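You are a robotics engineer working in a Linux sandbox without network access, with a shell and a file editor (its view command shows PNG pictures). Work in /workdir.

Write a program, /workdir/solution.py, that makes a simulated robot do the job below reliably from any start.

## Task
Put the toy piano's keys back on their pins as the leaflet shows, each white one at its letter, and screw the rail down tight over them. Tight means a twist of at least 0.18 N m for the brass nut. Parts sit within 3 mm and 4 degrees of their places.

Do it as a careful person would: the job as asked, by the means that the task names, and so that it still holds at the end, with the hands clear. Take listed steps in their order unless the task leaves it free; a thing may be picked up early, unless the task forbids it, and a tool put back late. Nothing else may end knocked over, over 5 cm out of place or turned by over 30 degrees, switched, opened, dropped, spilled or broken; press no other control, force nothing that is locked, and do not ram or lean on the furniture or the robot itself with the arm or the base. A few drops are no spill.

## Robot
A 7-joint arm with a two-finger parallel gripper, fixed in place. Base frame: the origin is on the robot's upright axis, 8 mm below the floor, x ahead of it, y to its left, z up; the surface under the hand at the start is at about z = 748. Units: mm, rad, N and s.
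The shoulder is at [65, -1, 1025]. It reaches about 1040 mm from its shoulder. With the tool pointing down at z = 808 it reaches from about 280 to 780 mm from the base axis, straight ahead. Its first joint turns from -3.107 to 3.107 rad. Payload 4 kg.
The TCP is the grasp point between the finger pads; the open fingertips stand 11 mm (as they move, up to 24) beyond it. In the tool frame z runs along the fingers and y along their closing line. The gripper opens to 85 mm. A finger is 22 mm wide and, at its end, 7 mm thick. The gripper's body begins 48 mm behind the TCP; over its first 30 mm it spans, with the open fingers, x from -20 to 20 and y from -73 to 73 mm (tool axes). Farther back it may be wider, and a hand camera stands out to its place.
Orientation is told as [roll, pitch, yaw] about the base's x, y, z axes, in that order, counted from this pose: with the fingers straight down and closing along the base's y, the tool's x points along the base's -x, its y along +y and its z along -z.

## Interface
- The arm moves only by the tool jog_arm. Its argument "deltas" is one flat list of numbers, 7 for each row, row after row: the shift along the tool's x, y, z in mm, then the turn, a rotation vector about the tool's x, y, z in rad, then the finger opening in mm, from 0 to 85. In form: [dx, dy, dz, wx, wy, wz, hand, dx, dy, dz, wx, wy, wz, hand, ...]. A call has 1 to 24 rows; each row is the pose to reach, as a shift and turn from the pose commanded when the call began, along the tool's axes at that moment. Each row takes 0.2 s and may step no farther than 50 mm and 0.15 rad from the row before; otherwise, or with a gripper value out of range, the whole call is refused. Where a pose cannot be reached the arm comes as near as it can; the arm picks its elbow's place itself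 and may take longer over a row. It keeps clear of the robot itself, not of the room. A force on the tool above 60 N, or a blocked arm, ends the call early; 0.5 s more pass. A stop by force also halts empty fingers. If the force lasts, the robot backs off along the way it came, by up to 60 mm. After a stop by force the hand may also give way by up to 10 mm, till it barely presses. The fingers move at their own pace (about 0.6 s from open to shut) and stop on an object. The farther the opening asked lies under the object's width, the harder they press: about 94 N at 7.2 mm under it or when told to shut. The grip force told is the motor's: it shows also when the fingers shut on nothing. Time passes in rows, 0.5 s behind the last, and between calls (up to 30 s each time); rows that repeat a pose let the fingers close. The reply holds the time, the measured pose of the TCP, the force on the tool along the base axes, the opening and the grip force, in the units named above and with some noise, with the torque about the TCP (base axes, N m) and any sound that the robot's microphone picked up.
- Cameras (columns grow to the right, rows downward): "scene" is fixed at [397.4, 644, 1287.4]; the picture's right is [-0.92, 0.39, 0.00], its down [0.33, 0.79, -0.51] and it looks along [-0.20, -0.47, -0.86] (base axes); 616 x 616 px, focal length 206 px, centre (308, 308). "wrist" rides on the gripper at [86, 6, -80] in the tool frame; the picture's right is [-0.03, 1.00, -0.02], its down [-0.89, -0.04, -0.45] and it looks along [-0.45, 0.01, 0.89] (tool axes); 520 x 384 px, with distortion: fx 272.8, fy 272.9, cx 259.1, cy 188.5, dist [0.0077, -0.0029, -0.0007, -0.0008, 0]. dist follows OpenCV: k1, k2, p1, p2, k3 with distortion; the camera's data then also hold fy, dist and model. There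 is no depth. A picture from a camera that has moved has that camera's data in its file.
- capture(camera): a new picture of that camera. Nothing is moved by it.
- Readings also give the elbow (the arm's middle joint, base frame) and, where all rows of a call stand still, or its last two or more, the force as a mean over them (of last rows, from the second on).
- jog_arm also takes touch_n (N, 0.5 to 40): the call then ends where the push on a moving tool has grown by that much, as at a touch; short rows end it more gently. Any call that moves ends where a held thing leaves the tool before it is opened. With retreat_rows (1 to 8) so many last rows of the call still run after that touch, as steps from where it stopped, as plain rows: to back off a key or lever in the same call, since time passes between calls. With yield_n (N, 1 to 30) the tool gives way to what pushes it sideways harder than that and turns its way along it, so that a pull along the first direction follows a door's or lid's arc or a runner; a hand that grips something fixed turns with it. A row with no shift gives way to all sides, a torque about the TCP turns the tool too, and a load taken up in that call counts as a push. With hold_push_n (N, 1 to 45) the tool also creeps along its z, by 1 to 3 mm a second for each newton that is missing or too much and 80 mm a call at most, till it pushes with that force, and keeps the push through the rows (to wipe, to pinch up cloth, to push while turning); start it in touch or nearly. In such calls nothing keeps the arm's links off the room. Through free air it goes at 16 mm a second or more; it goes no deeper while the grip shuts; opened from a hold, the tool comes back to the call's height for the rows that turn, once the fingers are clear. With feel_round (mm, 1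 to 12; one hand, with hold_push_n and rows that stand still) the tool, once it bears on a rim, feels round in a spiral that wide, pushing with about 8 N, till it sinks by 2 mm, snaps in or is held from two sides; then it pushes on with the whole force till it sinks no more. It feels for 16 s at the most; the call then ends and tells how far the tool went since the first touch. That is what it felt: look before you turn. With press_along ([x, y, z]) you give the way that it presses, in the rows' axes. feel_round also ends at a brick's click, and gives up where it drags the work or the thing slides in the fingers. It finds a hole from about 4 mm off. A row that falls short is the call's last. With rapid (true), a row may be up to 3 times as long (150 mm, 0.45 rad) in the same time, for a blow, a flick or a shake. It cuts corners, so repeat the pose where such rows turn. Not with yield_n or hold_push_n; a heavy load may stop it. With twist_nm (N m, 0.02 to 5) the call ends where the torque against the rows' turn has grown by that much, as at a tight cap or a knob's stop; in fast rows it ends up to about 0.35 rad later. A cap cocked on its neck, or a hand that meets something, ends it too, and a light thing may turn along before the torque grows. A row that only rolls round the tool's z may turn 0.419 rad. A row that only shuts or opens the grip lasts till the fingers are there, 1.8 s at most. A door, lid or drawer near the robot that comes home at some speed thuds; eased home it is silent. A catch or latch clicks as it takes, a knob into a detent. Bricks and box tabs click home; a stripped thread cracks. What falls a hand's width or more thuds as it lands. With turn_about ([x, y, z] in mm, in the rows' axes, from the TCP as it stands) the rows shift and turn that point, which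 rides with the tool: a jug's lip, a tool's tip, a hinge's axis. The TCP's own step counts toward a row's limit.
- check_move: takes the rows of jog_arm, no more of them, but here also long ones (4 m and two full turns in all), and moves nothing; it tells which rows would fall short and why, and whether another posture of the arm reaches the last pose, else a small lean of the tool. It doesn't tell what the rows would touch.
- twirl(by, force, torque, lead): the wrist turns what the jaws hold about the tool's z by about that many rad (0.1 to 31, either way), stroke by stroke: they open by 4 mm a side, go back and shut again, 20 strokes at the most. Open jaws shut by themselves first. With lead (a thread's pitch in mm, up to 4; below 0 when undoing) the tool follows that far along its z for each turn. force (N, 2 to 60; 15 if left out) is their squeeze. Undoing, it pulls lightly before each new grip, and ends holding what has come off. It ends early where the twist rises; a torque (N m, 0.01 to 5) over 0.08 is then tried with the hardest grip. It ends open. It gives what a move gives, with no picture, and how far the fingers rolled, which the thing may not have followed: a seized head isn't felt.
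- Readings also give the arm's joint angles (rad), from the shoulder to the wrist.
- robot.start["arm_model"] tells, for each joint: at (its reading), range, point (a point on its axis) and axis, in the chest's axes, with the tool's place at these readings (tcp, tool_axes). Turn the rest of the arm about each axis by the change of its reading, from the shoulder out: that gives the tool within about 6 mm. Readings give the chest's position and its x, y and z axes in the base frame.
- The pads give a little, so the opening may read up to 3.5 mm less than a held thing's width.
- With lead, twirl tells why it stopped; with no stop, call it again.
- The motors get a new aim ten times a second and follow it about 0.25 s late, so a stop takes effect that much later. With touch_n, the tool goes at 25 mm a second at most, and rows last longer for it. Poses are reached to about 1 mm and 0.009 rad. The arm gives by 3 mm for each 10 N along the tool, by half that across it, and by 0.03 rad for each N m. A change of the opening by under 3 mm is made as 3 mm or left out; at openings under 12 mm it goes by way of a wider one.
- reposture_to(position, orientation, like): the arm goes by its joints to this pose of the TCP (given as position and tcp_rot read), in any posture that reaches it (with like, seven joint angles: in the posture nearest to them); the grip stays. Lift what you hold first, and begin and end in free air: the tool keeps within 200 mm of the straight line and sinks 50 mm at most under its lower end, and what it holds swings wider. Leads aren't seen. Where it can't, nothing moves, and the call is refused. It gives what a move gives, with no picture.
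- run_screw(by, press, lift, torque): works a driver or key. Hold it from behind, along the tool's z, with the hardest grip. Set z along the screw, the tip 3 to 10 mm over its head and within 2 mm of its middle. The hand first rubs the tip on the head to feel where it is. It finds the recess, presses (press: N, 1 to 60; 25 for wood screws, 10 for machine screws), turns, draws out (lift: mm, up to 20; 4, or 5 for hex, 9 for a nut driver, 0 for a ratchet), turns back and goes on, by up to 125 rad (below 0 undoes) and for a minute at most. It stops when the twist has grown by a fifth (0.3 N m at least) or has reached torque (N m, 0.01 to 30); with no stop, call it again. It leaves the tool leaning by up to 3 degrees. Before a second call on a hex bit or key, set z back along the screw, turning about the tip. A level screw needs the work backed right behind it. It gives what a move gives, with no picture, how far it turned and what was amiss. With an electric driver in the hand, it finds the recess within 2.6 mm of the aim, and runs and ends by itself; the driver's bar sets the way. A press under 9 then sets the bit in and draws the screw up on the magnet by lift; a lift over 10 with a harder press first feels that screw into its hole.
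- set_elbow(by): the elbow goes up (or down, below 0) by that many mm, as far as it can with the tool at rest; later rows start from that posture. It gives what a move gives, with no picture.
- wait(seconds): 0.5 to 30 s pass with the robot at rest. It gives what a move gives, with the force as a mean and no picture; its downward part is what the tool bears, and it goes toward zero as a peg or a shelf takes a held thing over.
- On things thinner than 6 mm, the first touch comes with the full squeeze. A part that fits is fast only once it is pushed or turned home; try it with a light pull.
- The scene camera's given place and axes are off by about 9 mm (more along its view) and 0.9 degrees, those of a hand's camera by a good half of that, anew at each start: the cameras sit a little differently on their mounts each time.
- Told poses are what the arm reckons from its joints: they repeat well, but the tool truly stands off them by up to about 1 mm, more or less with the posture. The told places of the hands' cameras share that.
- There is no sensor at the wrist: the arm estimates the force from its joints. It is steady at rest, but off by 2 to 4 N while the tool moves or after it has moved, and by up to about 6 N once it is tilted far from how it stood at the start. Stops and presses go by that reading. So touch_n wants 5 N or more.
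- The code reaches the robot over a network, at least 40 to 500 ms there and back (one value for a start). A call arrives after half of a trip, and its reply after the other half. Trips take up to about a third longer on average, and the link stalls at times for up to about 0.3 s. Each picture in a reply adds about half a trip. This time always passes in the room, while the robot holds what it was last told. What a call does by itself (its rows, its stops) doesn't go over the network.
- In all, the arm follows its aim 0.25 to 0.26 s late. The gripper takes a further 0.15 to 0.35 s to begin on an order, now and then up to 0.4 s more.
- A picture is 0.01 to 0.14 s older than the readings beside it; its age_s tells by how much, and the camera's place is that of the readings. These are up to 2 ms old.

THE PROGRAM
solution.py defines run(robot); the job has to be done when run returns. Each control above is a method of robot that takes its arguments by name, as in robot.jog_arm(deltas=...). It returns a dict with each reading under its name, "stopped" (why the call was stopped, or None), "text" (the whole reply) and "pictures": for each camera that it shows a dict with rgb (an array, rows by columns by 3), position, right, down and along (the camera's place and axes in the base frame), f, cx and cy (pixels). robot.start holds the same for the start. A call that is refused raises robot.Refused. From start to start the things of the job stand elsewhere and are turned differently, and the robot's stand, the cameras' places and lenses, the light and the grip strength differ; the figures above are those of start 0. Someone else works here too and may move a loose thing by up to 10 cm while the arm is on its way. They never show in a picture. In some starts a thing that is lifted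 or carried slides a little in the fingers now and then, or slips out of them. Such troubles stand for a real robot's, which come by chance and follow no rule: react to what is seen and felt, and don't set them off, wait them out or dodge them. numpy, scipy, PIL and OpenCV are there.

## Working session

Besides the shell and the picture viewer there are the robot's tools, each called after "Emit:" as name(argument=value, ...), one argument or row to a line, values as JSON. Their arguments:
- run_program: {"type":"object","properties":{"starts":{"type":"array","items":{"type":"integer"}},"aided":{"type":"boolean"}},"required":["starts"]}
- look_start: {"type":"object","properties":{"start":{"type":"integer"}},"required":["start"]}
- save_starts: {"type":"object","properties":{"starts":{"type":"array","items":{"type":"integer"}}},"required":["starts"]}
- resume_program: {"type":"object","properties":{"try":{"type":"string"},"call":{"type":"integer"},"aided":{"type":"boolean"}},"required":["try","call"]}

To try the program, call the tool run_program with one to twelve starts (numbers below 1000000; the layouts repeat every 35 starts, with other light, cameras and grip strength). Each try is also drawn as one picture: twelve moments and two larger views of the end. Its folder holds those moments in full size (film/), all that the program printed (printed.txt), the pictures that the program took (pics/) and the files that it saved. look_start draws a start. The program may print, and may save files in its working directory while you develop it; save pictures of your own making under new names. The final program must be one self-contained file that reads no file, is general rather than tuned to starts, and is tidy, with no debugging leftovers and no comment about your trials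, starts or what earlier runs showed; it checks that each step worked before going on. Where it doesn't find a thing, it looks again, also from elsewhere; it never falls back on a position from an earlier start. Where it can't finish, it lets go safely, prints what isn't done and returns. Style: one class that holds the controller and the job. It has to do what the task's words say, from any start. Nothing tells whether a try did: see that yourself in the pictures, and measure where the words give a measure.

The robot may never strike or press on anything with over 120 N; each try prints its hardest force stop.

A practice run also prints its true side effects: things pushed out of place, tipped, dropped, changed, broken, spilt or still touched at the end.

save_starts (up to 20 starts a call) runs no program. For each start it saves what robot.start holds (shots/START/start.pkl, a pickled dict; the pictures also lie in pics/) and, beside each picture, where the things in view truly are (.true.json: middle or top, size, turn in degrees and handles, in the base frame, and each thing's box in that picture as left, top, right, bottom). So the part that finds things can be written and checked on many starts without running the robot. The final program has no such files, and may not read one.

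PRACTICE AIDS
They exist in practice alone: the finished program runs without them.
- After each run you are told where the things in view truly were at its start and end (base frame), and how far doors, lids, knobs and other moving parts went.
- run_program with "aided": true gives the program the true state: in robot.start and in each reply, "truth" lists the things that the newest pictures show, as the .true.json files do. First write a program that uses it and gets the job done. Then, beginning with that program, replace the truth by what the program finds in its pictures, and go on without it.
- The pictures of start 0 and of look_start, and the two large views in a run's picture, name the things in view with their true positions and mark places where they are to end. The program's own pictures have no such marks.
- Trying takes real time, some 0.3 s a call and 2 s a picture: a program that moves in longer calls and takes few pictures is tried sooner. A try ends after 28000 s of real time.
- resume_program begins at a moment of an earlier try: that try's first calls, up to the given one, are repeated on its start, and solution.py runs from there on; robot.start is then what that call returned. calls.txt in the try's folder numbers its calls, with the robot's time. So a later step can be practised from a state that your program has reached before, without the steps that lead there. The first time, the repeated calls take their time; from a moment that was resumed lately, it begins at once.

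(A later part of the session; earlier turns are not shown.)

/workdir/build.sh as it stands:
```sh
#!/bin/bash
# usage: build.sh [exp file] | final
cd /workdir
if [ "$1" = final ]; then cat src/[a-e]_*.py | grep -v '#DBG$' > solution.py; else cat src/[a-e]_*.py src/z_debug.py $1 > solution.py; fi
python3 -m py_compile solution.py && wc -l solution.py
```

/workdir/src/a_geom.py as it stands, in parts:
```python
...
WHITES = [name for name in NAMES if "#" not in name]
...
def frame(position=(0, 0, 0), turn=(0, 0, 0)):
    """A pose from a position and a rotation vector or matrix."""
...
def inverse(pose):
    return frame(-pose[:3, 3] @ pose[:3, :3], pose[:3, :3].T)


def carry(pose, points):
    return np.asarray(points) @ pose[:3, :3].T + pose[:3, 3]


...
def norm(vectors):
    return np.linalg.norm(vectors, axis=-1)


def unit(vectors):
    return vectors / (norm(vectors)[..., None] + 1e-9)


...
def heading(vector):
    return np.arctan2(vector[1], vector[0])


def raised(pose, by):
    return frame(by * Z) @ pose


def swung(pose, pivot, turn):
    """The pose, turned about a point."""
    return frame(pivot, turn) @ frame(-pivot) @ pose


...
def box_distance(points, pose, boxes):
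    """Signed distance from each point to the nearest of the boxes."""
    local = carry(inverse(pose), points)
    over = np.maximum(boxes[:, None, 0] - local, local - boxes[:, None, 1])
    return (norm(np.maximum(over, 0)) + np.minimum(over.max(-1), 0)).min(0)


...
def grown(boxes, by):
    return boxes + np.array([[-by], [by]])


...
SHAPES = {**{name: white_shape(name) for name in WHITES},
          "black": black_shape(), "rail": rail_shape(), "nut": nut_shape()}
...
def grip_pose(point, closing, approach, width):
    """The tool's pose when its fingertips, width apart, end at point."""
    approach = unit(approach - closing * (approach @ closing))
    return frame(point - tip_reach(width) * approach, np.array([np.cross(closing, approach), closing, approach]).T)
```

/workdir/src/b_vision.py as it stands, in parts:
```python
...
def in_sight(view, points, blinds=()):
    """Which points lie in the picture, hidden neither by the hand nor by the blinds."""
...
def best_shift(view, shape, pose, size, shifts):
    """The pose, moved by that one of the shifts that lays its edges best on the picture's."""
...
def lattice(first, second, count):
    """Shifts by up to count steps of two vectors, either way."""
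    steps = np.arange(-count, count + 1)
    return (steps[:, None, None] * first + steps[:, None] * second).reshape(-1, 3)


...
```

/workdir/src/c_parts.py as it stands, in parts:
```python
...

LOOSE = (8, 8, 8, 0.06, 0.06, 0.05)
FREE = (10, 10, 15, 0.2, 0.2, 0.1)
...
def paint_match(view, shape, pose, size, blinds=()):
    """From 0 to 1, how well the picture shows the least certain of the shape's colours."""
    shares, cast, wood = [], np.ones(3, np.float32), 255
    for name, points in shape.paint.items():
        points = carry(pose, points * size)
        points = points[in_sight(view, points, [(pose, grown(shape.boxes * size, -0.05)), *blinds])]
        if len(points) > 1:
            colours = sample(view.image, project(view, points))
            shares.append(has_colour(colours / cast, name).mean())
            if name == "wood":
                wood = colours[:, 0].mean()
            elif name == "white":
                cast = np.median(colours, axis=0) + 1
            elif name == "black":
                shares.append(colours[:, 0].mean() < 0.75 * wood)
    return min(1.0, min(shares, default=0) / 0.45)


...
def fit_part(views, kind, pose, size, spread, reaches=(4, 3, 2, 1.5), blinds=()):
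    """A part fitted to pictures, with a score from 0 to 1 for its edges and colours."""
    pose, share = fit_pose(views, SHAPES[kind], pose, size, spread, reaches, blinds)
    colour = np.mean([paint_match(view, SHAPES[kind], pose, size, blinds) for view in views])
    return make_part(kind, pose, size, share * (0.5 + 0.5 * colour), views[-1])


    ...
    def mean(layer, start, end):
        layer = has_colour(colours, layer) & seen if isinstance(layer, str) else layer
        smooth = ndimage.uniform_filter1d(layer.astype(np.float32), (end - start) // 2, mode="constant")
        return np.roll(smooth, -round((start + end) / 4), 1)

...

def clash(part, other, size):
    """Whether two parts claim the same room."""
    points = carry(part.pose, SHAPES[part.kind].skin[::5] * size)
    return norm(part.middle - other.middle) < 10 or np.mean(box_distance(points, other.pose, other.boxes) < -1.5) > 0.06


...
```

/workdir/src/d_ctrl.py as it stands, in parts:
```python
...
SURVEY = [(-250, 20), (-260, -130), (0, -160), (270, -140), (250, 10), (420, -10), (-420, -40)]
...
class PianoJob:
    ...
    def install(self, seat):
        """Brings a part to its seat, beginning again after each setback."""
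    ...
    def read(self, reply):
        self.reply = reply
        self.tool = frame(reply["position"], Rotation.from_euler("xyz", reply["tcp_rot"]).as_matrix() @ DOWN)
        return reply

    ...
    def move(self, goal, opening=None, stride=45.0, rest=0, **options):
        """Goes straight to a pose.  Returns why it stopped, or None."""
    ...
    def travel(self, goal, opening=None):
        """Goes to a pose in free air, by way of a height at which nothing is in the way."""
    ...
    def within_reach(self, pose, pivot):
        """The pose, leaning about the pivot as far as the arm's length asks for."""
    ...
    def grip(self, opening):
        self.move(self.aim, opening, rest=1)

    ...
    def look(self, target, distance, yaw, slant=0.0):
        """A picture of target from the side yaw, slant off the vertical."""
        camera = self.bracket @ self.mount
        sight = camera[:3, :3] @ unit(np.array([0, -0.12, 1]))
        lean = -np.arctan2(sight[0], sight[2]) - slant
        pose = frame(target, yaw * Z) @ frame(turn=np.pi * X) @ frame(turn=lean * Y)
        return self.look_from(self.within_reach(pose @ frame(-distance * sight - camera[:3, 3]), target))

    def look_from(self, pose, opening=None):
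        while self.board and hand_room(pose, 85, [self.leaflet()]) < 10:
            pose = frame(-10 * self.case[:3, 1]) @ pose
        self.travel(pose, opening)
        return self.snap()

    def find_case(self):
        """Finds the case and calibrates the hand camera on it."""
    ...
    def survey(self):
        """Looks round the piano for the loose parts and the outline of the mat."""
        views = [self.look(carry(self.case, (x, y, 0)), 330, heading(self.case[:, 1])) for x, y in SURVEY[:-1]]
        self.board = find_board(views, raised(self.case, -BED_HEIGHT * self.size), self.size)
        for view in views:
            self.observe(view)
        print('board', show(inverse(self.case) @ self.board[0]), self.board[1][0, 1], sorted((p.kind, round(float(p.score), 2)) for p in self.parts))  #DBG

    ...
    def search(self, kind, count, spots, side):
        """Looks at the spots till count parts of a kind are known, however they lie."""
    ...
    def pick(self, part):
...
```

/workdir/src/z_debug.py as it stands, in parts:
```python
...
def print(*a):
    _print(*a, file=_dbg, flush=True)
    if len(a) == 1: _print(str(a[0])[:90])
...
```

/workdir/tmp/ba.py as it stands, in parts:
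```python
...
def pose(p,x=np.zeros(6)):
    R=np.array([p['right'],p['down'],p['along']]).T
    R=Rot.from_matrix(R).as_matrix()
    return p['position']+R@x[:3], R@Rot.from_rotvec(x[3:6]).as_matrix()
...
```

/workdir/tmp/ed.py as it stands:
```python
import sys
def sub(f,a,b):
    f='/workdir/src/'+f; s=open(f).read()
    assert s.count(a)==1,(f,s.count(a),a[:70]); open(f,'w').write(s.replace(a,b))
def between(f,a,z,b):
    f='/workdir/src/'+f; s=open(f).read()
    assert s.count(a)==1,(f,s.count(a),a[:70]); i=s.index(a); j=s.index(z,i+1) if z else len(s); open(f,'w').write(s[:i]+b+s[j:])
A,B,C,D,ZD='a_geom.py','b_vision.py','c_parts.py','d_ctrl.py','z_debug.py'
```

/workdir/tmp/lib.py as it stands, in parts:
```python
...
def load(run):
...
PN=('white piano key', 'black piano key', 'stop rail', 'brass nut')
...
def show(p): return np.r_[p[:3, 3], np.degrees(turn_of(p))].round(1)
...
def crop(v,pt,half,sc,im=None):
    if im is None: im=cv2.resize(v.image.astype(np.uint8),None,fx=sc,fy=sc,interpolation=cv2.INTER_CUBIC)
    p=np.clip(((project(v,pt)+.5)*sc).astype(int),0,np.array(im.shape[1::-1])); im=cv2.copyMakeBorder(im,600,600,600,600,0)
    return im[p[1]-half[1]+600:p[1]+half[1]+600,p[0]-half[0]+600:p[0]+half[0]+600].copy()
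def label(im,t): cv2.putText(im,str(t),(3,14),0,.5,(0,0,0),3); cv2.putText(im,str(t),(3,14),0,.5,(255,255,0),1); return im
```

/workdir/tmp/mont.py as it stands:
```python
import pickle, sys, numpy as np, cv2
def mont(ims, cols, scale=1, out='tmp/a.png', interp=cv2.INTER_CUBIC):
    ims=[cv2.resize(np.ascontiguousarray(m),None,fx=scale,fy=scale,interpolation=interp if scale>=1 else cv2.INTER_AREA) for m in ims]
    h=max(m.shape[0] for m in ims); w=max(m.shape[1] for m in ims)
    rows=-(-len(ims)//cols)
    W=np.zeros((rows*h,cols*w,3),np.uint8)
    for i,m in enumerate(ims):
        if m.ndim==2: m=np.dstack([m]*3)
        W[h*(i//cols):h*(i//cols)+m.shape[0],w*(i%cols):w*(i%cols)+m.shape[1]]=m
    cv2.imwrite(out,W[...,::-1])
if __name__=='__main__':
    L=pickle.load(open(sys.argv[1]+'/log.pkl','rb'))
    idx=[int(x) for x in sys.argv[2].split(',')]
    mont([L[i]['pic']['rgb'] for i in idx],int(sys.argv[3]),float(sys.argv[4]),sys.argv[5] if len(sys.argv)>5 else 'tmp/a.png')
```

```bash
cd /workdir && f(){ grep -v '^   held\|^   case\|^   down' runs/$1/dbg.txt | sed 's/np.float64//g; s/array//g; s/  */ /g' | cut -c1-140; }; f 013_start1 | grep -v seated | sed -n '6,20p'; echo; f 013_start2 | tail -n +18 | grep -v '^black pick' | head -42; echo; f 013_start3 | sed -n '3,14p'
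```

```text
E pick 0.97 [255.3 -33.8 -18. ] [0. 0.01] cost 0.3 free 12.4 [ 0. -36.25 35.46] t 118.7
F pick 0.98 [-252.4 -21.8 -18.1] [-0.01 0.01] cost 0.3 free 12.1 [ 0. -36.25 35.47] t 149.6
key F: it slipped out of the fingers
F pick 0.99 [-240.6 -17.4 -18. ] [0.01 0.01] cost 0.3 free 8.6 [ 0. -36.25 35.47] t 171.5
 felt [-0.4 -0.3]
G pick 0.92 [-208.9 2.3 -17.3] [-0.1 0. ] cost 0.3 free 11.0 [ -0. -36.25 35.47] t 212.2
 felt [-0.3 -0.4]
A pick 0.97 [174.7 45.7 -18.5] [0. 0.] cost 0.0 free 7.2 [ 0. -36.25 35.47] t 248.9
B pick 0.97 [-336.9 -16.6 -18.3] [0. 0.] cost 0.3 free 12.0 [ 0. -36.25 35.47] t 274.9
key B: it slipped out of the fingers
examine B [135.29 626.13 755.84] 0.99 ((0.88), ([135.42, 625.9 , 754.15]), ([ 1. , -0.01, -0. ]))
key B: it is no longer where it was
examine B [134.79 626.12 756.69] 0.99 ((0.89), ([135.55, 625.93, 754.67]), ([ 1. , -0.01, -0. ]))
key B: it is no longer where it was
examine B [134.66 626.21 756.23] 0.99 ((0.88), ([135.54, 625.93, 754.3 ]), ([ 1. , -0.01, -0. ]))

 seated [-0. 0. 0.2 0.2 0.1 0.3] 0.91
 seated [-0.3 -0.3 0.5 -1.6 0.3 -0.9] 0.67
 felt [-0.2 0.1]
 seated [ 0.2 0. -0.4 0.4 0.1 -0.1] 0.71
 felt [-0.1 -0.1]
 seated [ 0.3 -0.1 -1.6 -0.3 0.1 0.5] 0.69
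 felt [-0.2 -0.2]
 seated [ 0.2 0.1 -0.5 1. 0.1 -0.4] 0.59
 felt [-0. -0.2]
 seated [ 0.5 -0.1 -0.5 -0.3 -1.2 0.6] 0.77
 felt [-0. -0.3]
rail pick 0.9 [ -21.6 -179.7 -15.2] [-0.02 0.03] cost 0.1 free 12.4 [ 0. 19.15 32.79] t 580.0
 seated [ 0.1 0.1 -0.1 -0.5 0.2 0.1] 0.82
 felt [0.9 0.8]
nut pick 0.94 [ 398.4 -172.7 -26.6] [0.04 0.01] cost 0.0 free 5.9 [ 0. -0. 28.14] t 627.1
 seated [-0. -0.1 -0.9 -0.5 0. 0. ] 0.31
bass nut: it isn't on its stud
examine nut [346.8 641.84 799.44] 0.95 ((0.67), ([346.51, 640.84, 802.83]), ([-0.02, 0.29, 0.96]))
examine nut [347.74 642.71 782.57] 0.85 ((0.6), ([344.91, 641.99, 797.72]), ([-0.19, 0.38, 0.91]))
examine nut [511.57 576.63 789.38] 0.8 None
examine nut [428.82 648.52 789.3 ] 0.79 None
examine nut [346.82 642.07 798.76] 0.95 ((0.67), ([346.56, 640.92, 802.71]), ([-0.02, 0.28, 0.96]))
examine nut [347.86 642.87 782.72] 0.76 ((0.63), ([347.77, 640.39, 796.88]), ([0.3 , 0.25, 0.92]))
examine nut [385.6 549.78 797.11] 0.74 ((0.67), ([366.42, 567.67, 804.6 ]), ([0.01, 0.74, 0.68]))
examine nut [450.24 630.26 789.39] 0.69 None
nut pick 0.91 [403.8 -61.7 -26.5] [0.04 0.03] cost 0.0 free 5.4 [ 0. 0. 28.14] t 748.0
 seated [ 0.2 -0. 5.7 0.7 0.7 -0. ] 0.78
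examine nut [792.01 163.28 756.54] 0.9 ((0.72), ([807.65, 162.74, 756.36]), ([ 0.01, 0.99, -0.12]))
treble nut: it is no longer where it was
examine nut [806.35 152. 757.97] 0.85 ((0.77), ([806.47, 170.98, 767.19]), ([-0.01, 0.99, -0.15]))
treble nut: it is no longer where it was
examine nut [778.21 215.34 755.3 ] 0.8 ((0.66), ([774.21, 220.1 , 754.55]), ([ 0.01, 0.98, -0.18]))
examine nut [849.77 258.56 756.82] 0.79 ((0.63), ([809.58, 267.11, 764.12]), ([0.07, 0.86, 0.5 ]))
examine nut [804.01 150.88 755.83] 0.79 ((0.66), ([805.11, 154.9 , 764.54]), ([0.08, 0.81, 0.58]))
examine nut [887.26 275.72 758.06] 0.75 ((0.58), ([892. , 262.49, 753.86]), ([-0.09, 0.41, 0.91]))
examine nut [813.77 156.09 761.64] 0.8 ((0.66), ([799.92, 170.34, 760.17]), ([-0.07, 0.49, 0.87]))
examine nut [794.63 163.86 759.39] 0.79 ((0.7), ([807.63, 166.76, 767.49]), ([-0.01, 0.99, -0.13]))
treble nut: it is no longer where it was
examine nut [773.58 220.14 751.12] 0.81 ((0.54), ([790.95, 195.89, 758.2 ]), ([-0.03, 0.37, 0.93]))
examine nut [807.23 168.53 754.23] 0.75 ((0.64), ([801.98, 165.49, 761.62]), ([0.07, 0.85, 0.51]))
examine nut [783.03 217.96 771.62] 0.75 ((0.76), ([803.82, 184.47, 777.99]), ([-0.01, 1. , -0.09]))
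treble nut: it is no longer where it was

C pick 0.98 [-334.3 64.5 -19.1] [-0. 0.] cost 0.2 free 11.6 [ 0.14 -37.35 35.56] t 54.8
 seated [-0.2 0.2 -0.7 -0.5 -0.5 -0.3] 0.93
D pick 0.94 [-216.2 58.6 -18.8] [ 0.04 -0. ] cost 0.0 free 7.6 [ 0. -36.89 35.66] t 76.8
key D: it has to be taken another way
lay aside 15.4 [-303.1 38.2 -19.1 0. 0. 0.5]
D pick 0.98 [-303.4 31.5 -19. ] [-0.01 0. ] cost 0.1 free 10.5 [ 0. -36.89 35.66] t 106.2
 seated [-0.2 -0.2 0.2 0. -0.1 0.1] 0.96
E pick 0.98 [151.4 -14.7 -18.3] [0.01 0.01] cost 4.3 free 3.8 [ 0. 7.98 35.66] t 131.7
key E: it has to be taken another way
lay aside 8.8 [ 152.6 -9.1 -19.1 0. 0. -179.4]
E pick 0.99 [153.6 -9.2 -18.3] [0. 0.01] cost 4.3 free 5.7 [ 0. 7.98 35.66] t 163.3
key E: it has to be taken another way
```

```bash
cd /workdir && grep -A7 '^nut pick 0.94' runs/013_start2/dbg.txt | cut -c1-120;  grep -A5 '^D pick 0.94' runs/013_start3/dbg.txt | cut -c1-120; cat > tmp/rep.sh <<'EOF'
#!/bin/bash
# rep.sh run from to
sed -n "$2,$3p" /workdir/runs/$1/replies.txt | sed -E "s/ (joint angles|elbow|wrist_torque|mean force|joints allow a turn about the tool's z of)=\[[^]]*\]//g; s/jog_arm //; s/\/move\/follow//; s/stopped=None //; s/'deltas': //; s/; the commanded pose now lies on the row's line, as far along as the tool got//; s/position=//; s/tcp_rot=//; s/grasp_force/gf/; s/, /,/g; s/\/snap\/picture//" | cut -c1-${4:-230}
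EOF
chmod +x tmp/rep.sh; python3 - <<'EOF'
import re
prev=None
for l in open('/workdir/runs/013_start1/replies.txt'):
    m=re.search(r'opening=([\d.]+)',l)
    if m:
        o=float(m[1])
        if prev and 11<prev<14 and 3<o<9: print(l.split()[0])
        prev=o
EOF
```

```text
nut pick 0.94 [ 398.4 -172.7  -26.6] [0.04 0.01] cost 0.0 free 5.9 [ 0.   -0.   28.14] t 627.1
   held [-0.5 -0.1 -0.1  0.2  0.2  0. ] 0.84
   case [ 0.1  0.1 -0.1 -0.   0.   0. ] 0.7
   held [-7.7 -1.9 -6.5 -2.8  7.2  0. ] 0.87
   case [ 0.  -0.2 -0.1 -0.   0.  -0. ] 0.69
   held [ 0.   0.2 -0.1  1.  -0.6 -0. ] 0.78
   case [-0.2  0.3 -0.1 -0.   0.  -0. ] 0.7
   held [ 2.7  0.7  2.8  1.2 -3.   0. ] 0.8
D pick 0.94 [-216.2   58.6  -18.8] [ 0.04 -0.  ] cost 0.0 free 7.6 [  0.   -36.89  35.66] t 76.8
   held [ -0.  -27.7   0.3 -14.9   0.4   0.6] 0.66
   case [-0.7  0.5  0.2 -0.  -0.   0.1] 0.88
key D: it has to be taken another way
lay aside 15.4 [-303.1   38.2  -19.1    0.     0.     0.5]
D pick 0.98 [-303.4   31.5  -19. ] [-0.01  0.  ] cost 0.1 free 10.5 [  0.   -36.89  35.66] t 106.2
183
```

```bash
cd /workdir && tmp/rep.sh 013_start1 180 184 200; grep -A9 '^nut pick 0.94' runs/013_start2/dbg.txt | tail -2; cat > tmp/t5.py <<'EOF'
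exec(open('tmp/lib.py').read())
ims=[]
V,st=load('013_start1')
k=[i for i,v in enumerate(V) if 'examine' in v.l['tag']][0]
for i in (k,k+2): ims.append(label(crop(V[i],np.array([136,626,755.]),(210,210),1.5),i))
print([t for t in V[k].l['truth'] if abs(t['centre'][0]-136)<3])
V,st=load('013_start2')
k=[i for i,v in enumerate(V) if 'examine' in v.l['tag']][0]
for i in range(k-6,k-1):
    t=[t for t in V[i].l['truth'] if t['name']==PN[3] and t['centre'][1]>500][0]
    print(i,V[i].l['tag'][-30:],t['centre'],t['tilt'],carry(inverse(V[i].tool),t['centre']))
    if i!=k-4: ims.append(label(crop(V[i],np.array(t['centre']),(210,210),2),i))
V,st=load('013_start3')
for i in range(19,22):
    t=min(V[i].l['truth'],key=lambda t:norm(t['centre']-V[i].tool[:3,3]))
    print(i,V[i].l['tag'][-30:],t['centre'],t['tilt'],carry(inverse(V[i].tool),t['centre']))
for i in (20,21): ims.append(label(V[i].image[:,50:470].astype(np.uint8).copy(),i))
mont(ims,4,0.8)
EOF
python3 tmp/t5.py
```

```text
180 install/pick/grip {(2,[0.0,0.0,0.0,0.0,0.0,0.0,5.48])} -> clock=281.0 [126.6,625.7,787.4] [0.005,0.005,1.194] force=[-1.6,0.7,1.5] opening=11.8 gf=36.4
181 run/install/pick {(2,[0.17,0.17,-35.0,0.0,0.0,0.0,5.48])} -> clock=282.1 [126.1,625.9,823.6] [0.005,0.005,1.194] force=[0.8,1.5,0.0] opening=11.8 gf=35.5
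182 insert/line_up/travel {(1,[0.21,0.21,-43.36,0.0,0.0,0.0,5.48])} -> clock=282.9 [126.6,625.3,865.9] [0.005,0.007,1.194] force=[0.6,0.6,-0.7] opening=11.8 gf=0.3
183 insert/line_up/travel {(24,[146.56,-328.07,-0.61,-0.01,-0.01,2.98,5.48])} -> stopped=stopped in row 1: the held thing left the tool; the commanded pose is now the measured one clock=283.6 [127.6,6
184 look/look_from/travel {(24,[45.97,22.99,-85.33,-0.39,-0.15,2.94,5.48])} -> clock=289.1 [88.8,590.5,951.2] [0.122,0.251,-1.778] force=[0.5,-0.3,0.0] opening=5.5 gf=0.2
   down 0.9 6.5 [ 3.6  0.8 10.   1.4 -3.1 -0.1] [-0.7, -0.4, 2.9]
   held [ 0.2 -0.1  0.2 -0.5 -0.3  0. ] 0.81
[{'name': 'white piano key', 'centre': [136.0, 626.0, 755.0], 'size': [22.0, 139.0, 18.0], 'yaw': -78.0, 'tilt': 90, 'foot_top_z': [743.0, 766.0]}]
98 ll/insert/check_hold/snap/snap [340.0, 630.0, 827.0] 4 [-0.92  0.84 21.06]
99 t/line_up/check_hold/snap/snap [339.0, 628.0, 844.0] 1 [-0.9   1.37 21.11]
100 t/line_up/check_hold/snap/snap [338.0, 627.0, 832.0] 1 [-0.95  1.43 21.52]
101 ll/insert/check_hold/snap/snap [338.0, 628.0, 827.0] 2 [-1.51  1.16 20.59]
102 stall/insert/seen_in/snap/snap [348.0, 641.0, 796.0] 180 [ 13.22   0.49 100.95]
19 k/close_in/look_from/snap/snap [356.0, 586.0, 751.0] 0 [  2.14  -1.09 106.15]
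20 t/line_up/check_hold/snap/snap [385.0, 407.0, 817.0] 1 [-27.5   -0.22  25.94]
21 earch/look/look_from/snap/snap [281.0, 637.0, 751.0] 0 [-25.27   9.99 217.69]
```

View /workdir/tmp/a.png

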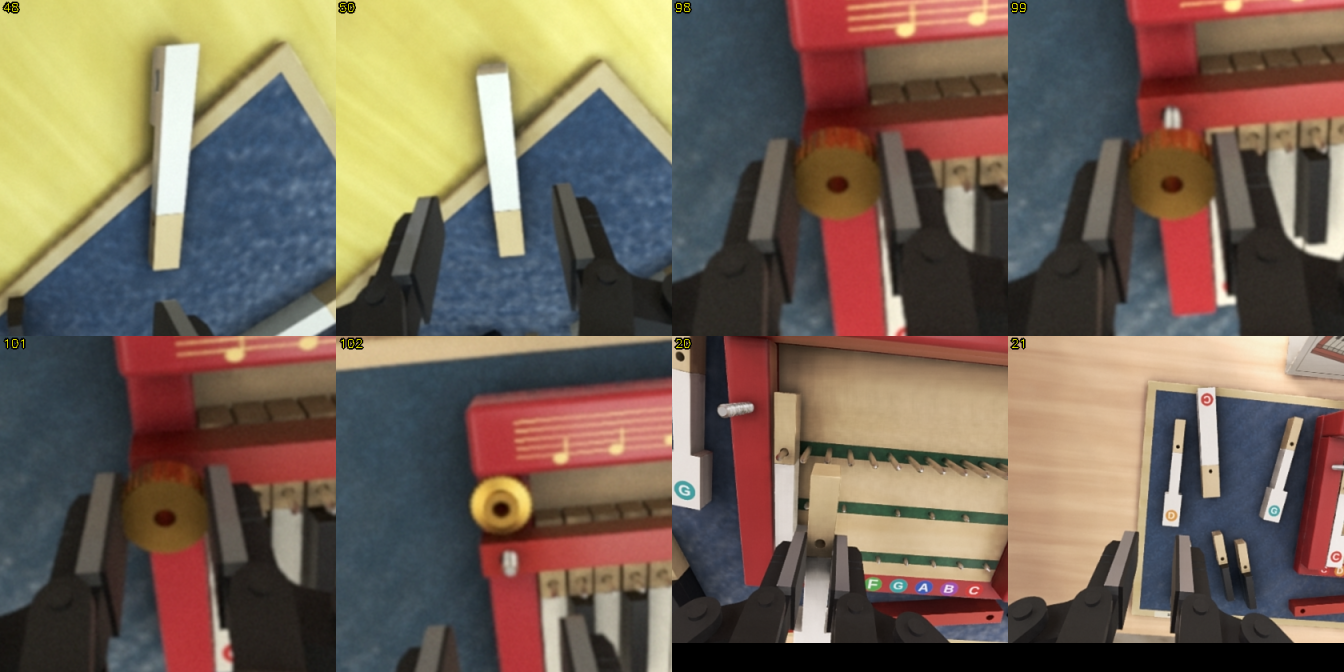

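```bash
cd /workdir && cat > tmp/slides.py <<'EOF'
exec(open('tmp/lib.py').read())
import re
for run in sys.argv[1:]:
    V,st=load(run); out=[]; last=None
    for i,v in enumerate(V):
        if 'check_hold' in v.l['tag'] and v.l['truth']:
            t=min(v.l['truth'],key=lambda t:norm(t['centre']-carry(v.tool,25*Z))); p=carry(inverse(v.tool),t['centre'])
            if last is None or norm(p-last)>2: out.append(f"{i}{t['name'][:2]}{'' if last is None else '*'}({p[0]:.0f},{p[2]:.0f},{t.get('tilt')})")
            last=p
        else: last=None
    print(run,' '.join(out))
    L=open(f'runs/{run}/replies.txt').read().split('\n')
    for k,l in enumerate(L):
        g=lambda l:(float(re.search(r'clock=([\d.]+)',l)[1]),np.array(eval(re.search(r'position=(\[.*?\])',l)[1])))
        if 'pick/grip' in l: t0,p0=g(l)
        if 'held thing left' in l: t,p=g(l); print('   slip call',k+1,round(t-t0,1),'s',(p-p0).round())
EOF
python3 tmp/slides.py 013_start1 013_start2 013_start3
```

```text
013_start1 15wh(1,26,2) 20wh(1,25,0) 25wh(1,27,1) 32wh(2,27,1) 37wh(0,27,5) 42wh(3,27,0)
   slip call 99 1.3 s [ 1.  1. 35.]
   slip call 183 2.6 s [ 1. -2. 78.]
013_start2 15wh(1,27,2) 20wh(0,26,2) 25wh(1,25,2) 30wh(0,25,6) 35wh(1,27,1) 46wh(2,26,0) 54wh(1,28,1) 59wh(1,26,4) 64bl(14,21,1) 69bl(14,20,0) 74bl(14,21,2) 76wh*(-7,35,0) 79bl(14,21,1) 84bl(15,22,2) 87wh*(-8,34,0) 90st(-21,26,2) 95br(-0,20,3) 122br(-2,21,3)
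013_start3 15wh(3,28,1) 20wh(-28,26,1) 23wh(3,26,1)
```

```bash
cd /workdir && python3 - <<'EOF'
exec(open('/workdir/tmp/ed.py').read())
sub(C,'''        points = points[in_sight(view, points, [(pose, grown(shape.boxes * size, -0.05)), *blinds])]
''','''        facing = box_distance(points + unit(view.pose[:3, 3] - points), pose, shape.boxes * size) > 0.3
        points = points[facing & in_sight(view, points, [(pose, grown(shape.boxes * size, -0.05)), *blinds])]
''')
EOF
cat > src/exp7.py <<'EOF'
def experiment(job):
    rng = np.random.default_rng(int(job.reply['position'][0] * 10))
    job.find_case(); job.survey()
    for _ in range(3):
        job.install(job.todo[0]); job.todo.pop(0)
    for n, part in enumerate(list(job.parts)):
        try:
            job.pick(part)
            job.move(raised(job.aim, 43))
            kind = job.held.kind
            if n % 5 == 4 and kind != 'rail':
                g = job.aim.copy(); g[:2, 3] = carry(job.case, (rng.uniform(-90, 90), rng.uniform(-80, 0), 0))[:2]
                job.travel(g)
            t = rng.uniform(-1, 1) * 0.7 * (Y if kind == 'nut' else X)
            job.move(swung(job.aim, carry(job.aim, 25 * Z), job.aim[:3, :3] @ t))
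            job.held = None; job.grip(45)
            job.move(raised(job.aim, 30))
        except Setback as e:
            job.held = None; print('sb', e)
    T = {}
    for x, y in SURVEY + [(0, 0)]:
        job.look(carry(job.case, (x, y, 0)), 300, heading(job.case[:, 1]))
        for t in job.robot.log[-1]['truth']:
            if t['name'] in ('white piano key', 'black piano key', 'stop rail', 'brass nut') and t.get('tilt', 0) > 8: T[tuple(t['centre'])] = t
    for t in T.values():
        m = np.array(t['centre'])
        a = heading(m) + rng.uniform(-1, 1); across = np.cross([np.cos(a), np.sin(a), 0], Z)
        over = grip_pose(m + 110 * Z, across, -Z, 85) @ frame(-20 * X)
        for side in (-85, 85, 0):
            job.look_from(job.within_reach(frame(side * across - 30 * Z * (side == 0)) @ over, m), 85)
            job.robot.log[-1]['target'] = t
EOF
./build.sh src/exp7.py
```

```text
1491 solution.py
```

Emit:
run_program(
  starts=[5,7,12],
  aided=true,
)

```text
start 5: the program ran to its end; ended at 531 s after 337 calls; force stops 0; side effects: toy key6 was dropped, not set down; picture: runs/014_start5/film.png
truly, at the start (base frame, mm): white piano key middle [569.0, 268.0, 748.0], turned 127.0 degrees; black piano key middle [165.0, 415.0, 753.0], turned 125.0 degrees; white piano key middle [307.0, 504.0, 748.0], turned 135.0 degrees; black piano key middle [126.0, 453.0, 753.0], turned -74.0 degrees; white piano key middle [168.0, 625.0, 748.0], turned 95.0 degrees; white piano key middle [640.0, 161.0, 748.0], turned -35.0 degrees; black piano key middle [94.0, 532.0, 753.0], turned 178.0 degrees; white piano key middle [260.0, 534.0, 748.0], turned 152.0 degrees; black piano key middle [422.0, 151.0, 753.0], turned -44.0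 degrees; white piano key middle [600.0, 207.0, 748.0], turned -36.0 degrees; black piano key middle [460.0, 111.0, 753.0], turned 159.0 degrees; white piano key middle [539.0, 299.0, 748.0], turned 142.0 degrees; white piano key middle [223.0, 588.0, 748.0], turned -54.0 degrees; stop rail middle [283.0, 231.0, 748.0], turned 144.0 degrees; brass nut middle [702.0, 149.0, 737.0], turned 76.0 degrees; brass nut middle [416.0, 70.0, 746.0], turned 163.0 degrees
truly, at the end (base frame, mm): white piano key middle [318.0, 415.0, 765.0], turned -44.0 degrees; black piano key middle [152.0, 425.0, 745.0], turned -132.0 degrees; white piano key middle [334.0, 399.0, 765.0], turned -44.0 degrees; black piano key middle [124.0, 463.0, 753.0], turned -84.0 degrees; white piano key middle [633.0, 165.0, 747.0], turned -122.0 degrees; black piano key middle [67.0, 557.0, 743.0], turned -44.0 degrees; black piano key middle [398.0, 173.0, 745.0], turned 48.0 degrees; black piano key middle [443.0, 114.0, 745.0], turned -15.0 degrees; white piano key middle [568.0, 251.0, 750.0], turned 42.0 degrees; white piano key middle [394.0, 361.0, 789.0], turned -30.0 degrees; stop rail middle [270.0, 216.0, 747.0], turned 134.0 degrees; brass nut middle [711.0, 151.0, 737.0], turned -14.0 degrees; brass nut middle [399.0, 59.0, 742.0], turned 139.0 degrees; blue project board middle [363.0, 348.0, 734.0], turned -44.0 degrees; toy piano case middle [386.0, 372.0, 772.0], turned -44.0 degrees
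key D: it has to be taken another way
key D: it slipped out of the fingers
key E: it has to be taken another way
real 617 cpu 19 pics 87

start 7: the program ran to its end; ended at 431 s after 286 calls; force stops 0; side effects: toy key9 was dropped, not set down; picture: runs/014_start7/film.png
truly, at the start (base frame, mm): white piano key middle [276.0, 596.0, 753.0], turned 122.0 degrees; black piano key middle [204.0, 434.0, 759.0], turned 158.0 degrees; white piano key middle [594.0, 240.0, 753.0], turned 139.0 degrees; black piano key middle [165.0, 502.0, 759.0], turned -4.0 degrees; white piano key middle [637.0, 153.0, 753.0], turned 131.0 degrees; white piano key middle [220.0, 625.0, 753.0], turned -45.0 degrees; black piano key middle [117.0, 506.0, 759.0], turned -7.0 degrees; white piano key middle [568.0, 269.0, 753.0], turned -39.0 degrees; black piano key middle [421.0, 204.0, 759.0], turned 132.0 degrees; white piano key middle [215.0, 683.0, 753.0], turned -45.0 degrees; black piano key middle [468.0, 186.0, 759.0], turned -52.0 degrees; white piano key middle [541.0, 331.0, 753.0], turned 147.0 degrees; white piano key middle [307.0, 554.0, 753.0], turned 133.0 degrees; stop rail middle [294.0, 318.0, 753.0], turned -50.0 degrees; brass nut middle [547.0, 72.0, 752.0], turned -27.0 degrees; brass nut middle [505.0, 33.0, 752.0], turned 7.0 degrees
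truly, at the end (base frame, mm): white piano key middle [332.0, 456.0, 771.0], turned -46.0 degrees; black piano key middle [227.0, 428.0, 750.0], turned 28.0 degrees; white piano key middle [348.0, 440.0, 771.0], turned -47.0 degrees; black piano key middle [191.0, 503.0, 750.0], turned -143.0 degrees; white piano key middle [365.0, 424.0, 771.0], turned -47.0 degrees; white piano key middle [207.0, 646.0, 753.0], turned -54.0 degrees; black piano key middle [99.0, 508.0, 750.0], turned 60.0 degrees; white piano key middle [546.0, 285.0, 753.0], turned -25.0 degrees; black piano key middle [409.0, 208.0, 759.0], turned 147.0 degrees; white piano key middle [335.0, 440.0, 796.0], turned -48.0 degrees; black piano key middle [496.0, 161.0, 750.0], turned -152.0 degrees; white piano key middle [520.0, 338.0, 755.0], turned -138.0 degrees; white piano key middle [307.0, 554.0, 753.0], turned 133.0 degrees; stop rail middle [271.0, 283.0, 753.0], turned -48.0 degrees; brass nut middle [532.0, 73.0, 755.0], turned -22.0 degrees; brass nut middle [413.0, 389.0, 772.0], turned 135.0 degrees
real 537 cpu 15 pics 71

start 12: the program ran to its end; ended at 570 s after 386 calls; force stops 0; side effects: toy key11 was dropped, not set down; picture: runs/014_start12/film.png
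truly, at the start (base frame, mm): white piano key middle [543.0, 268.0, 755.0], turned -43.0 degrees; black piano key middle [159.0, 369.0, 761.0], turned -74.0 degrees; white piano key middle [158.0, 593.0, 755.0], turned -42.0 degrees; black piano key middle [135.0, 400.0, 761.0], turned -55.0 degrees; white piano key middle [271.0, 477.0, 755.0], turned 144.0 degrees; white piano key middle [247.0, 545.0, 755.0], turned 125.0 degrees; black piano key middle [78.0, 453.0, 761.0], turned -87.0 degrees; white piano key middle [606.0, 196.0, 755.0], turned 147.0 degrees; black piano key middle [415.0, 157.0, 761.0], turned 144.0 degrees; white piano key middle [681.0, 92.0, 746.0], turned -27.0 degrees; black piano key middle [468.0, 97.0, 761.0], turned 113.0 degrees; white piano key middle [186.0, 568.0, 755.0], turned 143.0 degrees; white piano key middle [574.0, 237.0, 755.0], turned -46.0 degrees; stop rail middle [261.0, 241.0, 755.0], turned 138.0 degrees; brass nut middle [600.0, 6.0, 745.0], turned 128.0 degrees; brass nut middle [517.0, 84.0, 754.0], turned 117.0 degrees
truly, at the end (base frame, mm): white piano key middle [310.0, 398.0, 773.0], turned -42.0 degrees; black piano key middle [160.0, 392.0, 753.0], turned 99.0 degrees; white piano key middle [327.0, 382.0, 773.0], turned -42.0 degrees; black piano key middle [122.0, 419.0, 753.0], turned 106.0 degrees; white piano key middle [344.0, 368.0, 773.0], turned -41.0 degrees; white piano key middle [248.0, 544.0, 755.0], turned 128.0 degrees; black piano key middle [463.0, 223.0, 761.0], turned 120.0 degrees; white piano key middle [655.0, 148.0, 755.0], turned 136.0 degrees; black piano key middle [433.0, 110.0, 753.0], turned -69.0 degrees; white piano key middle [743.0, 76.0, 747.0], turned 68.0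 degrees; black piano key middle [469.0, 89.0, 753.0], turned -48.0 degrees; white piano key middle [204.0, 537.0, 758.0], turned -133.0 degrees; white piano key middle [430.0, 305.0, 794.0], turned -55.0 degrees; stop rail middle [261.0, 242.0, 755.0], turned 138.0 degrees; brass nut middle [517.0, 85.0, 754.0], turned 117.0 degrees; toy piano case middle [381.0, 357.0, 780.0], turned -42.0 degrees
key C: it doesn't go on
key D: it doesn't go on
real 808 cpu 23 pics 90
```

```bash
cd /workdir && cat > tmp/dbg.sh <<'EOF'
#!/bin/bash
sed 's/np.float64//g; s/array//g; s/  */ /g' /workdir/runs/$1/dbg.txt | cut -c1-130
EOF
chmod +x tmp/dbg.sh; tmp/dbg.sh 014_start5 | grep -B3 '^key' | head -14; echo; tmp/dbg.sh 014_start12 | grep -v '^ held\|^ case\|^board' | head -24; python3 tmp/slides.py 014_start5 014_start12 | cut -c1-400
```

```text
 down 0.2 7.5 [ 0.4 0.3 8. 0.2 0.3 -0. ] [-1.6, 1.2, 0.6]
 seated [-0.1 0. -0.9 -0.3 0.4 0.1] 0.91
D pick 0.96 [-147.8 -12.5 -16.3] [-0.01 0.02] cost 4.3 free 7.3 [-0. 7.62 35.16] t 84.8
key D: it has to be taken another way
lay aside 4.2 [215.2 25.4 -18.3 -0. -0. 0.5]
key D: it slipped out of the fingers
--
 case [ 0. 0.1 -0.1 0. 0. 0.1] 0.8
 held [ 0.1 -14.6 -9.1 -32. -0.1 0.2] 0.83
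 down 3.2 0.5 [ -0.2 -14.7 -5.5 -32.7 -0.4 0.3] [-1.0, -1.5, 8.9]
key E: it has to be taken another way

calib 6 0.95 0.962 [390.79 369.97 764.56] [ 0.75 -0.33 -1.61] [13.28 2.59 -6.81]
C pick 0.98 [177.5 57.9 -17.9] [-0.02 -0.01] cost 0.0 free 11.9 [ -0. -35.6 35.26] t 52.4
 down 4.1 7.5 [ 0.3 0. 12.2 -0. 0.1 -0.1] [0.8, -4.1, 7.8]
 down 17.6 7.5 [ 0.3 -1.5 22.3 -2.9 0.4 -0.1] [2.3, -0.7, -0.9]
 down 5.4 6.5 [ 0.9 -1.6 11.6 -0.8 0.4 0.2] [-0.7, -1.9, 0.0]
 down 20.3 7.5 [-0.7 -0.3 27.7 -0.7 0.1 0.1] [1.2, -0.6, -0.1]
 down 20.5 8.5 [-0.4 1. 29.4 -0. 0.1 -0.1] [1.2, -0.3, 0.6]
 down 18.7 7.5 [ 0. -0.6 26.2 -0.4 0.3 -0.2] [-0.5, -1.2, -1.0]
key C: it doesn't go on
lay aside 6.9 [ 160.8 -11.8 -18.5 -0. 0. -180. ]
C pick 0.97 [160.5 -13.8 -18.3] [-0. -0.] cost 0.3 free 7.4 [ 0. -35.6 35.26] t 153.8
 down 0.3 7.5 [ 0.2 -0.1 7.4 -0.4 -0. 0.3] [0.3, 0.4, -0.4]
 seated [ 0.7 0. -0.9 -0.2 1.5 -0.4] 0.92
D pick 0.92 [-323.2 48.9 -17.3] [-0.12 -0.01] cost 0.1 free 3.9 [ -0. -35.6 35.26] t 179.6
 down 12.6 0.5 [-1.4 -1. 12.6 0.3 0.3 -0.2] [-1.7, -0.6, 0.1]
 down 12.6 0.5 [-1.1 -1.5 13.3 -0.5 0.5 0.3] [-1.2, -0.5, -0.3]
 down 13.2 0.5 [-1.1 -1.6 13.5 -0.3 0.5 0.4] [-2.1, -0.3, 0.5]
 down 12.7 0.5 [-1.3 -1.5 13. -0.6 0.4 0. ] [-0.8, -2.1, 1.7]
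 down 29.2 0.5 [-0.4 0.8 29.7 -0.2 0.1 -0.1] [0.3, 0.0, 2.2]
 down 12.7 0.5 [-0.9 -1.6 13.7 -0.2 0.3 0.3] [0.5, 1.4, -0.6]
key D: it doesn't go on
lay aside 7.8 [154.4 37.7 -18.5 -0. -0. 0.4]
D pick 0.99 [153.7 39.1 -18.1] [0. 0.] cost 0.3 free 7.6 [ 0. -44.26 35.26] t 263.1
 down 0.6 0.5 [ 0.3 -0.5 0.1 -0.1 0.5 -0.1] [0.3, -0.2, -1.6]
014_start5 15wh(1,27,1) 22wh(0,26,2) 27wh(2,28,2) 32wh(2,27,2)
   slip call 57 12.0 s [ 297. -216.   29.]
014_start12 15wh(1,31,4) 35wh(1,26,1) 40wh(1,27,7) 60wh(11,26,0) 65wh(2,26,1)
```

```bash
cd /workdir && tmp/dbg.sh 014_start12 | grep -A5 '^C pick 0.98\|^D pick 0.92' | cut -c1-60; grep -o 'pick/grip.*' runs/014_start12/replies.txt | grep -o 'opening=[0-9.]* grasp_force=[0-9.]*' | head -5; cat > tmp/t5.py <<'EOF'
exec(open('tmp/lib.py').read())
ims=[]
V,st=load('014_start12')
for i in (14,15,16,17,39,40,41,42,45):
    t=min(V[i].l['truth'],key=lambda t:norm(t['centre']-carry(V[i].tool,25*Z)))
    print(i,V[i].l['tag'][-22:-10],t['yaw'],t['tilt'],t['foot_top_z'],carry(inverse(V[i].tool),t['centre']),V[i].tool[2,:2])
print(np.degrees(heading(st.case[:,0])))
for i in (16,17,41,42): ims.append(label(crop(V[i],carry(V[i].tool,[20,0,25]),(150,330),2.5),i))
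V,st=load('014_start5')
for i in (28,29): ims.append(label(crop(V[i],carry(V[i].tool,[20,0,25]),(150,330),2.5),i))
mont(ims,6,0.8)
EOF
python3 tmp/t5.py
```

```text
C pick 0.98 [177.5 57.9 -17.9] [-0.02 -0.01] cost 0.0 free 1
 held [-0.3 -0.5 -1.2 -1.5 0.4 0.5] 0.88
 case [-0.4 0.3 -0.1 0. 0. 0.1] 0.96
 held [ 0.1 0.1 0.2 0.1 -0.4 -0. ] 0.86
 case [-0.3 0.2 -0.2 0. 0. 0. ] 0.91
 held [ 0. 0.5 0.6 0.2 -0. -0.1] 0.79
--
D pick 0.92 [-323.2 48.9 -17.3] [-0.12 -0.01] cost 0.1 free 
 held [-0.5 -2.2 -2.8 -3.3 0.2 0.5] 0.82
 case [ 1.3 -0.2 -0.1 0. 0. -0.2] 0.75
 held [-0.1 0.3 0.3 0.5 0.2 -0.3] 0.84
 case [-0.1 0.1 -0.1 0. 0. 0.1] 0.74
 held [ 0.1 -0.1 -0.1 0.4 -0.2 -0.1] 0.81
opening=12.4 grasp_force=32.9
opening=12.4 grasp_force=41.8
opening=12.7 grasp_force=41.3
opening=12.4 grasp_force=32.8
opening=12.4 grasp_force=38.9
14 lose_in/look -43.0 0 [747.0, 764.0] [  1.4    5.9  107.29] [-0.   -0.04]
15 ine_up/check -41.0 4 [803.0, 828.0] [ 1.22  4.42 30.81] [0. 0.]
16 ine_up/check -41.0 5 [790.0, 819.0] [ 1.71  4.44 29.64] [0.02 0.  ]
17 insert/check -42.0 5 [767.0, 796.0] [ 2.24  4.69 29.79] [ 0.02 -0.  ]
39 lose_in/look -42.0 0 [747.0, 764.0] [  0.13   2.51 107.89] [-0.   -0.14]
40 ine_up/check -41.0 7 [808.0, 830.0] [ 1.11  0.93 27.4 ] [-0. -0.]
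41 ine_up/check -42.0 8 [793.0, 821.0] [ 0.67  0.47 27.84] [ 0.05 -0.  ]
42 insert/check -42.0 8 [772.0, 800.0] [ 0.64  0.42 27.48] [ 0.05 -0.  ]
45 insert/check -42.0 9 [767.0, 801.0] [ 1.15  1.02 27.68] [ 0.09 -0.  ]
-41.421084080354476
```

View /workdir/tmp/a.png

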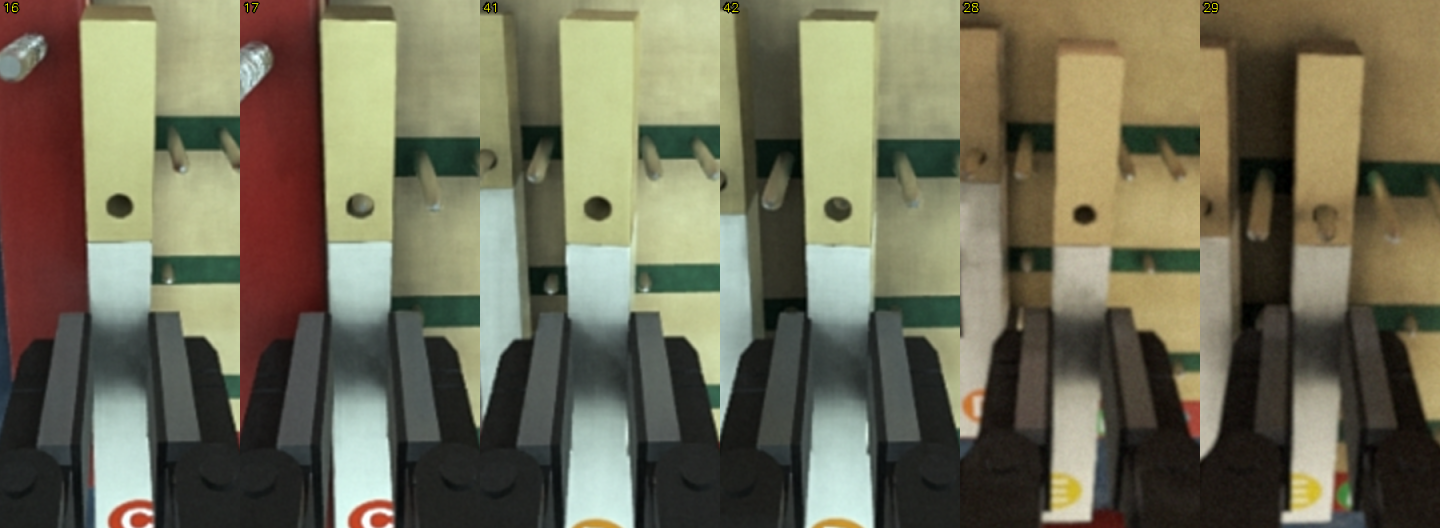

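```bash
cd /workdir && python3 - <<'EOF'
exec(open('/workdir/tmp/ed.py').read())
sub(C,'''def clash(part, other, size):''','''def gripped_part(view, kind, pose, size, pivot, shifts, pitches, blinds):
    """A part between the pads that may have slid and swung about pivot.  Small changes are preferred."""
    shape = SHAPES[kind]
    parts = [fit_part([view], kind, pose, size, SNUG, (3, 2, 1.5), blinds)]
    for pitch in pitches:
        start = best_shift(view, shape, swung(pose, pivot, pitch * view.tool[:3, 1]), size, shifts)
        parts.append(fit_part([view], kind, start, size, 2 * SNUG, (3, 2, 1.5), blinds))

    def merit(part):
        moved = norm(carry(part.pose - pose, shape.skin[::9] * size)).mean()
        return part.score - 0.03 * np.sqrt(moved)

    return max(parts, key=merit)


def clash(part, other, size):''')
sub(C,'''LOOSE = (8,''','''SNUG = np.array([0.4, 0.4, 0.3, 0.005, 0.005, 0.005])
LOOSE = (8,''')
EOF
cat > tmp/t6.py <<'EOF'
exec(open('tmp/lib.py').read())
for run in ('012_start0','013_start1','013_start2','013_start3','014_start5','014_start7','014_start12'):
    V,st=load(run); out=[]; n=0
    for i,v in enumerate(V):
        if 'check_hold' not in v.l['tag']: n=0; continue
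        n+=1
        if n>1 or run=='012_start0' and 62<i<228: continue
        t=min(v.l['truth'],key=lambda t:norm(t['centre']-carry(v.tool,25*Z)))
        kinds={'wh':WHITES,'bl':['black'],'st':['rail'],'br':['nut']}[t['name'][:2]]
        def nominal(k):
            w=26 if k=='nut' else np.ptp(SHAPES[k].boxes[0,:,0])
            pt={'black':(0,-29,11.5),'rail':(0,20,9),'nut':(0,0,4.5)}.get(k,(0,-37,11.5)); pt=np.array(pt)
            if k in WHITES: pt[1]=min((-37,-29,-46,-22),key=lambda y:abs(-36-y-carry(inverse(v.tool),t['centre'])[0]))
            return v.tool@inverse(grip_pose(pt*st.size,X,-Z,w*st.size))
        k=max(kinds,key=lambda k:fit_part([v],k,nominal(k),st.size,LOOSE,(8,6,4,3,2,1.5)).score)
        if run=='014_start12' and i==15: k='C'
        if run=='014_start12' and i==40: k='D'
        t0=time.time()
        sh=lattice(.5*v.tool[:3,0],.35*v.tool[:3,2],16)+2*v.tool[:3,2]
        p=gripped_part(v,k,nominal(k),st.size,carry(v.tool,21*Z),sh,np.arange(-.21,.22,.03),[])
        p0=fit_part([v],k,nominal(k),st.size,SNUG,(3,2,1.5))
        zs=carry(p.pose,SHAPES[k].skin*st.size)[:,2]
        e=(p.middle-t['centre'])@v.tool[:3,:3]
        out.append(f"{i}{k[:2]} {p0.score:.2f}/{p.score:.2f} e({e[0]:.1f},{e[2]:.1f},{np.ptp(zs)-np.ptp(t['foot_top_z']):.0f}) p{show(inverse(nominal(k))@p.pose)[3]}|")
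    print(run,round(time.time()-t0,1),' '.join(out).replace('0.','.'))
EOF
python3 tmp/t6.py
```

```text
012_start0 0.1 17C .89/.96 e(-.4,-1.3,-0) p-.5| 22D .90/.91 e(-.6,-.4,0) p-.2| 27E .90/.94 e(.6,-1.1,-0) p-.1| 32F .77/.92 e(-.2,-.9,-0) p-1.7| 37G .69/.94 e(-.0,-.6,-0) p-1.1| 42A .92/.93 e(-.5,-.6,0) p-.3| 47B .93/.94 e(.4,-.2,-0) p-.3| 52hi .94/.96 e(.0,-.1,1) p-1.0| 57bl .80/.85 e(-.4,-.6,1) p-1.8| 229bl .53/.84 e(-.0,-.4,-0) p-1.6| 234bl .79/.85 e(-.1,.1,0) p.0| 239bl .71/.86 e(-.6,-.5,0) p-1.8| 244bl .75/.84 e(1.7,-2.1,-1) p1.6| 250bl .79/.86 e(.7,-.7,1) p1.6| 256ra .80/.80 e(-.1,-1.5,-2) p-.1| 261nu .84/.87 e(-.2,-.9,-0) p.1| 272nu .82/.90 e(-2.9,2.9,1) p-1.7|
013_start1 0.2 15C .74/.80 e(.0,.5,0) p-.4| 20D .78/.86 e(-.1,.4,-1) p-.4| 25E .89/.92 e(.2,-.2,-0) p-.5| 32F .86/.86 e(-.3,.8,-1) p-.2| 37G .60/.62 e(.6,.2,-2) p-.2| 42A .77/.86 e(-.7,-.5,-0) p-.4|
013_start2 0.1 15C .83/.91 e(-.3,-.6,0) p-1.5| 20D .82/.91 e(.5,-.1,1) p-1.4| 25E .48/.90 e(-.0,.7,0) p4.6| 30F .19/.83 e(-.3,1.2,-1) p-1.1| 35G .86/.86 e(.3,-.3,-1) p-.2| 46A .70/.88 e(-.1,-.1,-0) p-.4| 54B .62/.89 e(.2,-.6,2) p-1.6| 59hi .41/.89 e(.0,-.0,0) p3.8| 64bl .84/.84 e(.2,.5,0) p-.0| 69bl .96/.96 e(.4,1.2,0) p.1| 74bl .81/.84 e(.2,.8,-2) p-.0| 79bl .91/.91 e(.4,-.0,-1) p.0| 84bl .81/.94 e(-.6,1.1,-0) p-1.5| 90ra .56/.86 e(1.3,5.1,-3) p.5| 95nu .83/.85 e(-.6,1.1,-1) p-.1| 122nu .87/.87 e(.9,-.1,-1) p.0|
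013_start3 0.2 15C .78/.92 e(-1.6,-.8,-2) p.1| 20hi .39/.61 e(5.2,-3.4,4) p-1.6| 23D .78/.89 e(-.9,-.2,0) p-.3|
014_start5 0.2 15C .94/.94 e(.3,-.3,-1) p-.2| 22D .83/.91 e(-.0,.5,1) p-1.0| 27E .83/.98 e(-.2,.1,0) p1.8| 32E .75/.96 e(-.0,.3,-2) p-.7|
014_start7 0.3 15C .87/.93 e(-1.3,-.9,3) p-1.9| 20C .41/.97 e(-1.3,-2.2,8) p-3.4| 25D .84/.97 e(-2.0,-2.9,8) p-3.5|
014_start12 0.2 15C .72/.93 e(-.1,-.5,1) p3.4| 35C .94/.94 e(.0,.3,-0) p.0| 40D .65/.94 e(-1.7,-1.9,8) p-5.3| 60D .95/.95 e(-.7,.3,0) p-.1| 65E .78/.93 e(-1.6,-1.8,11) p-5.1|
```

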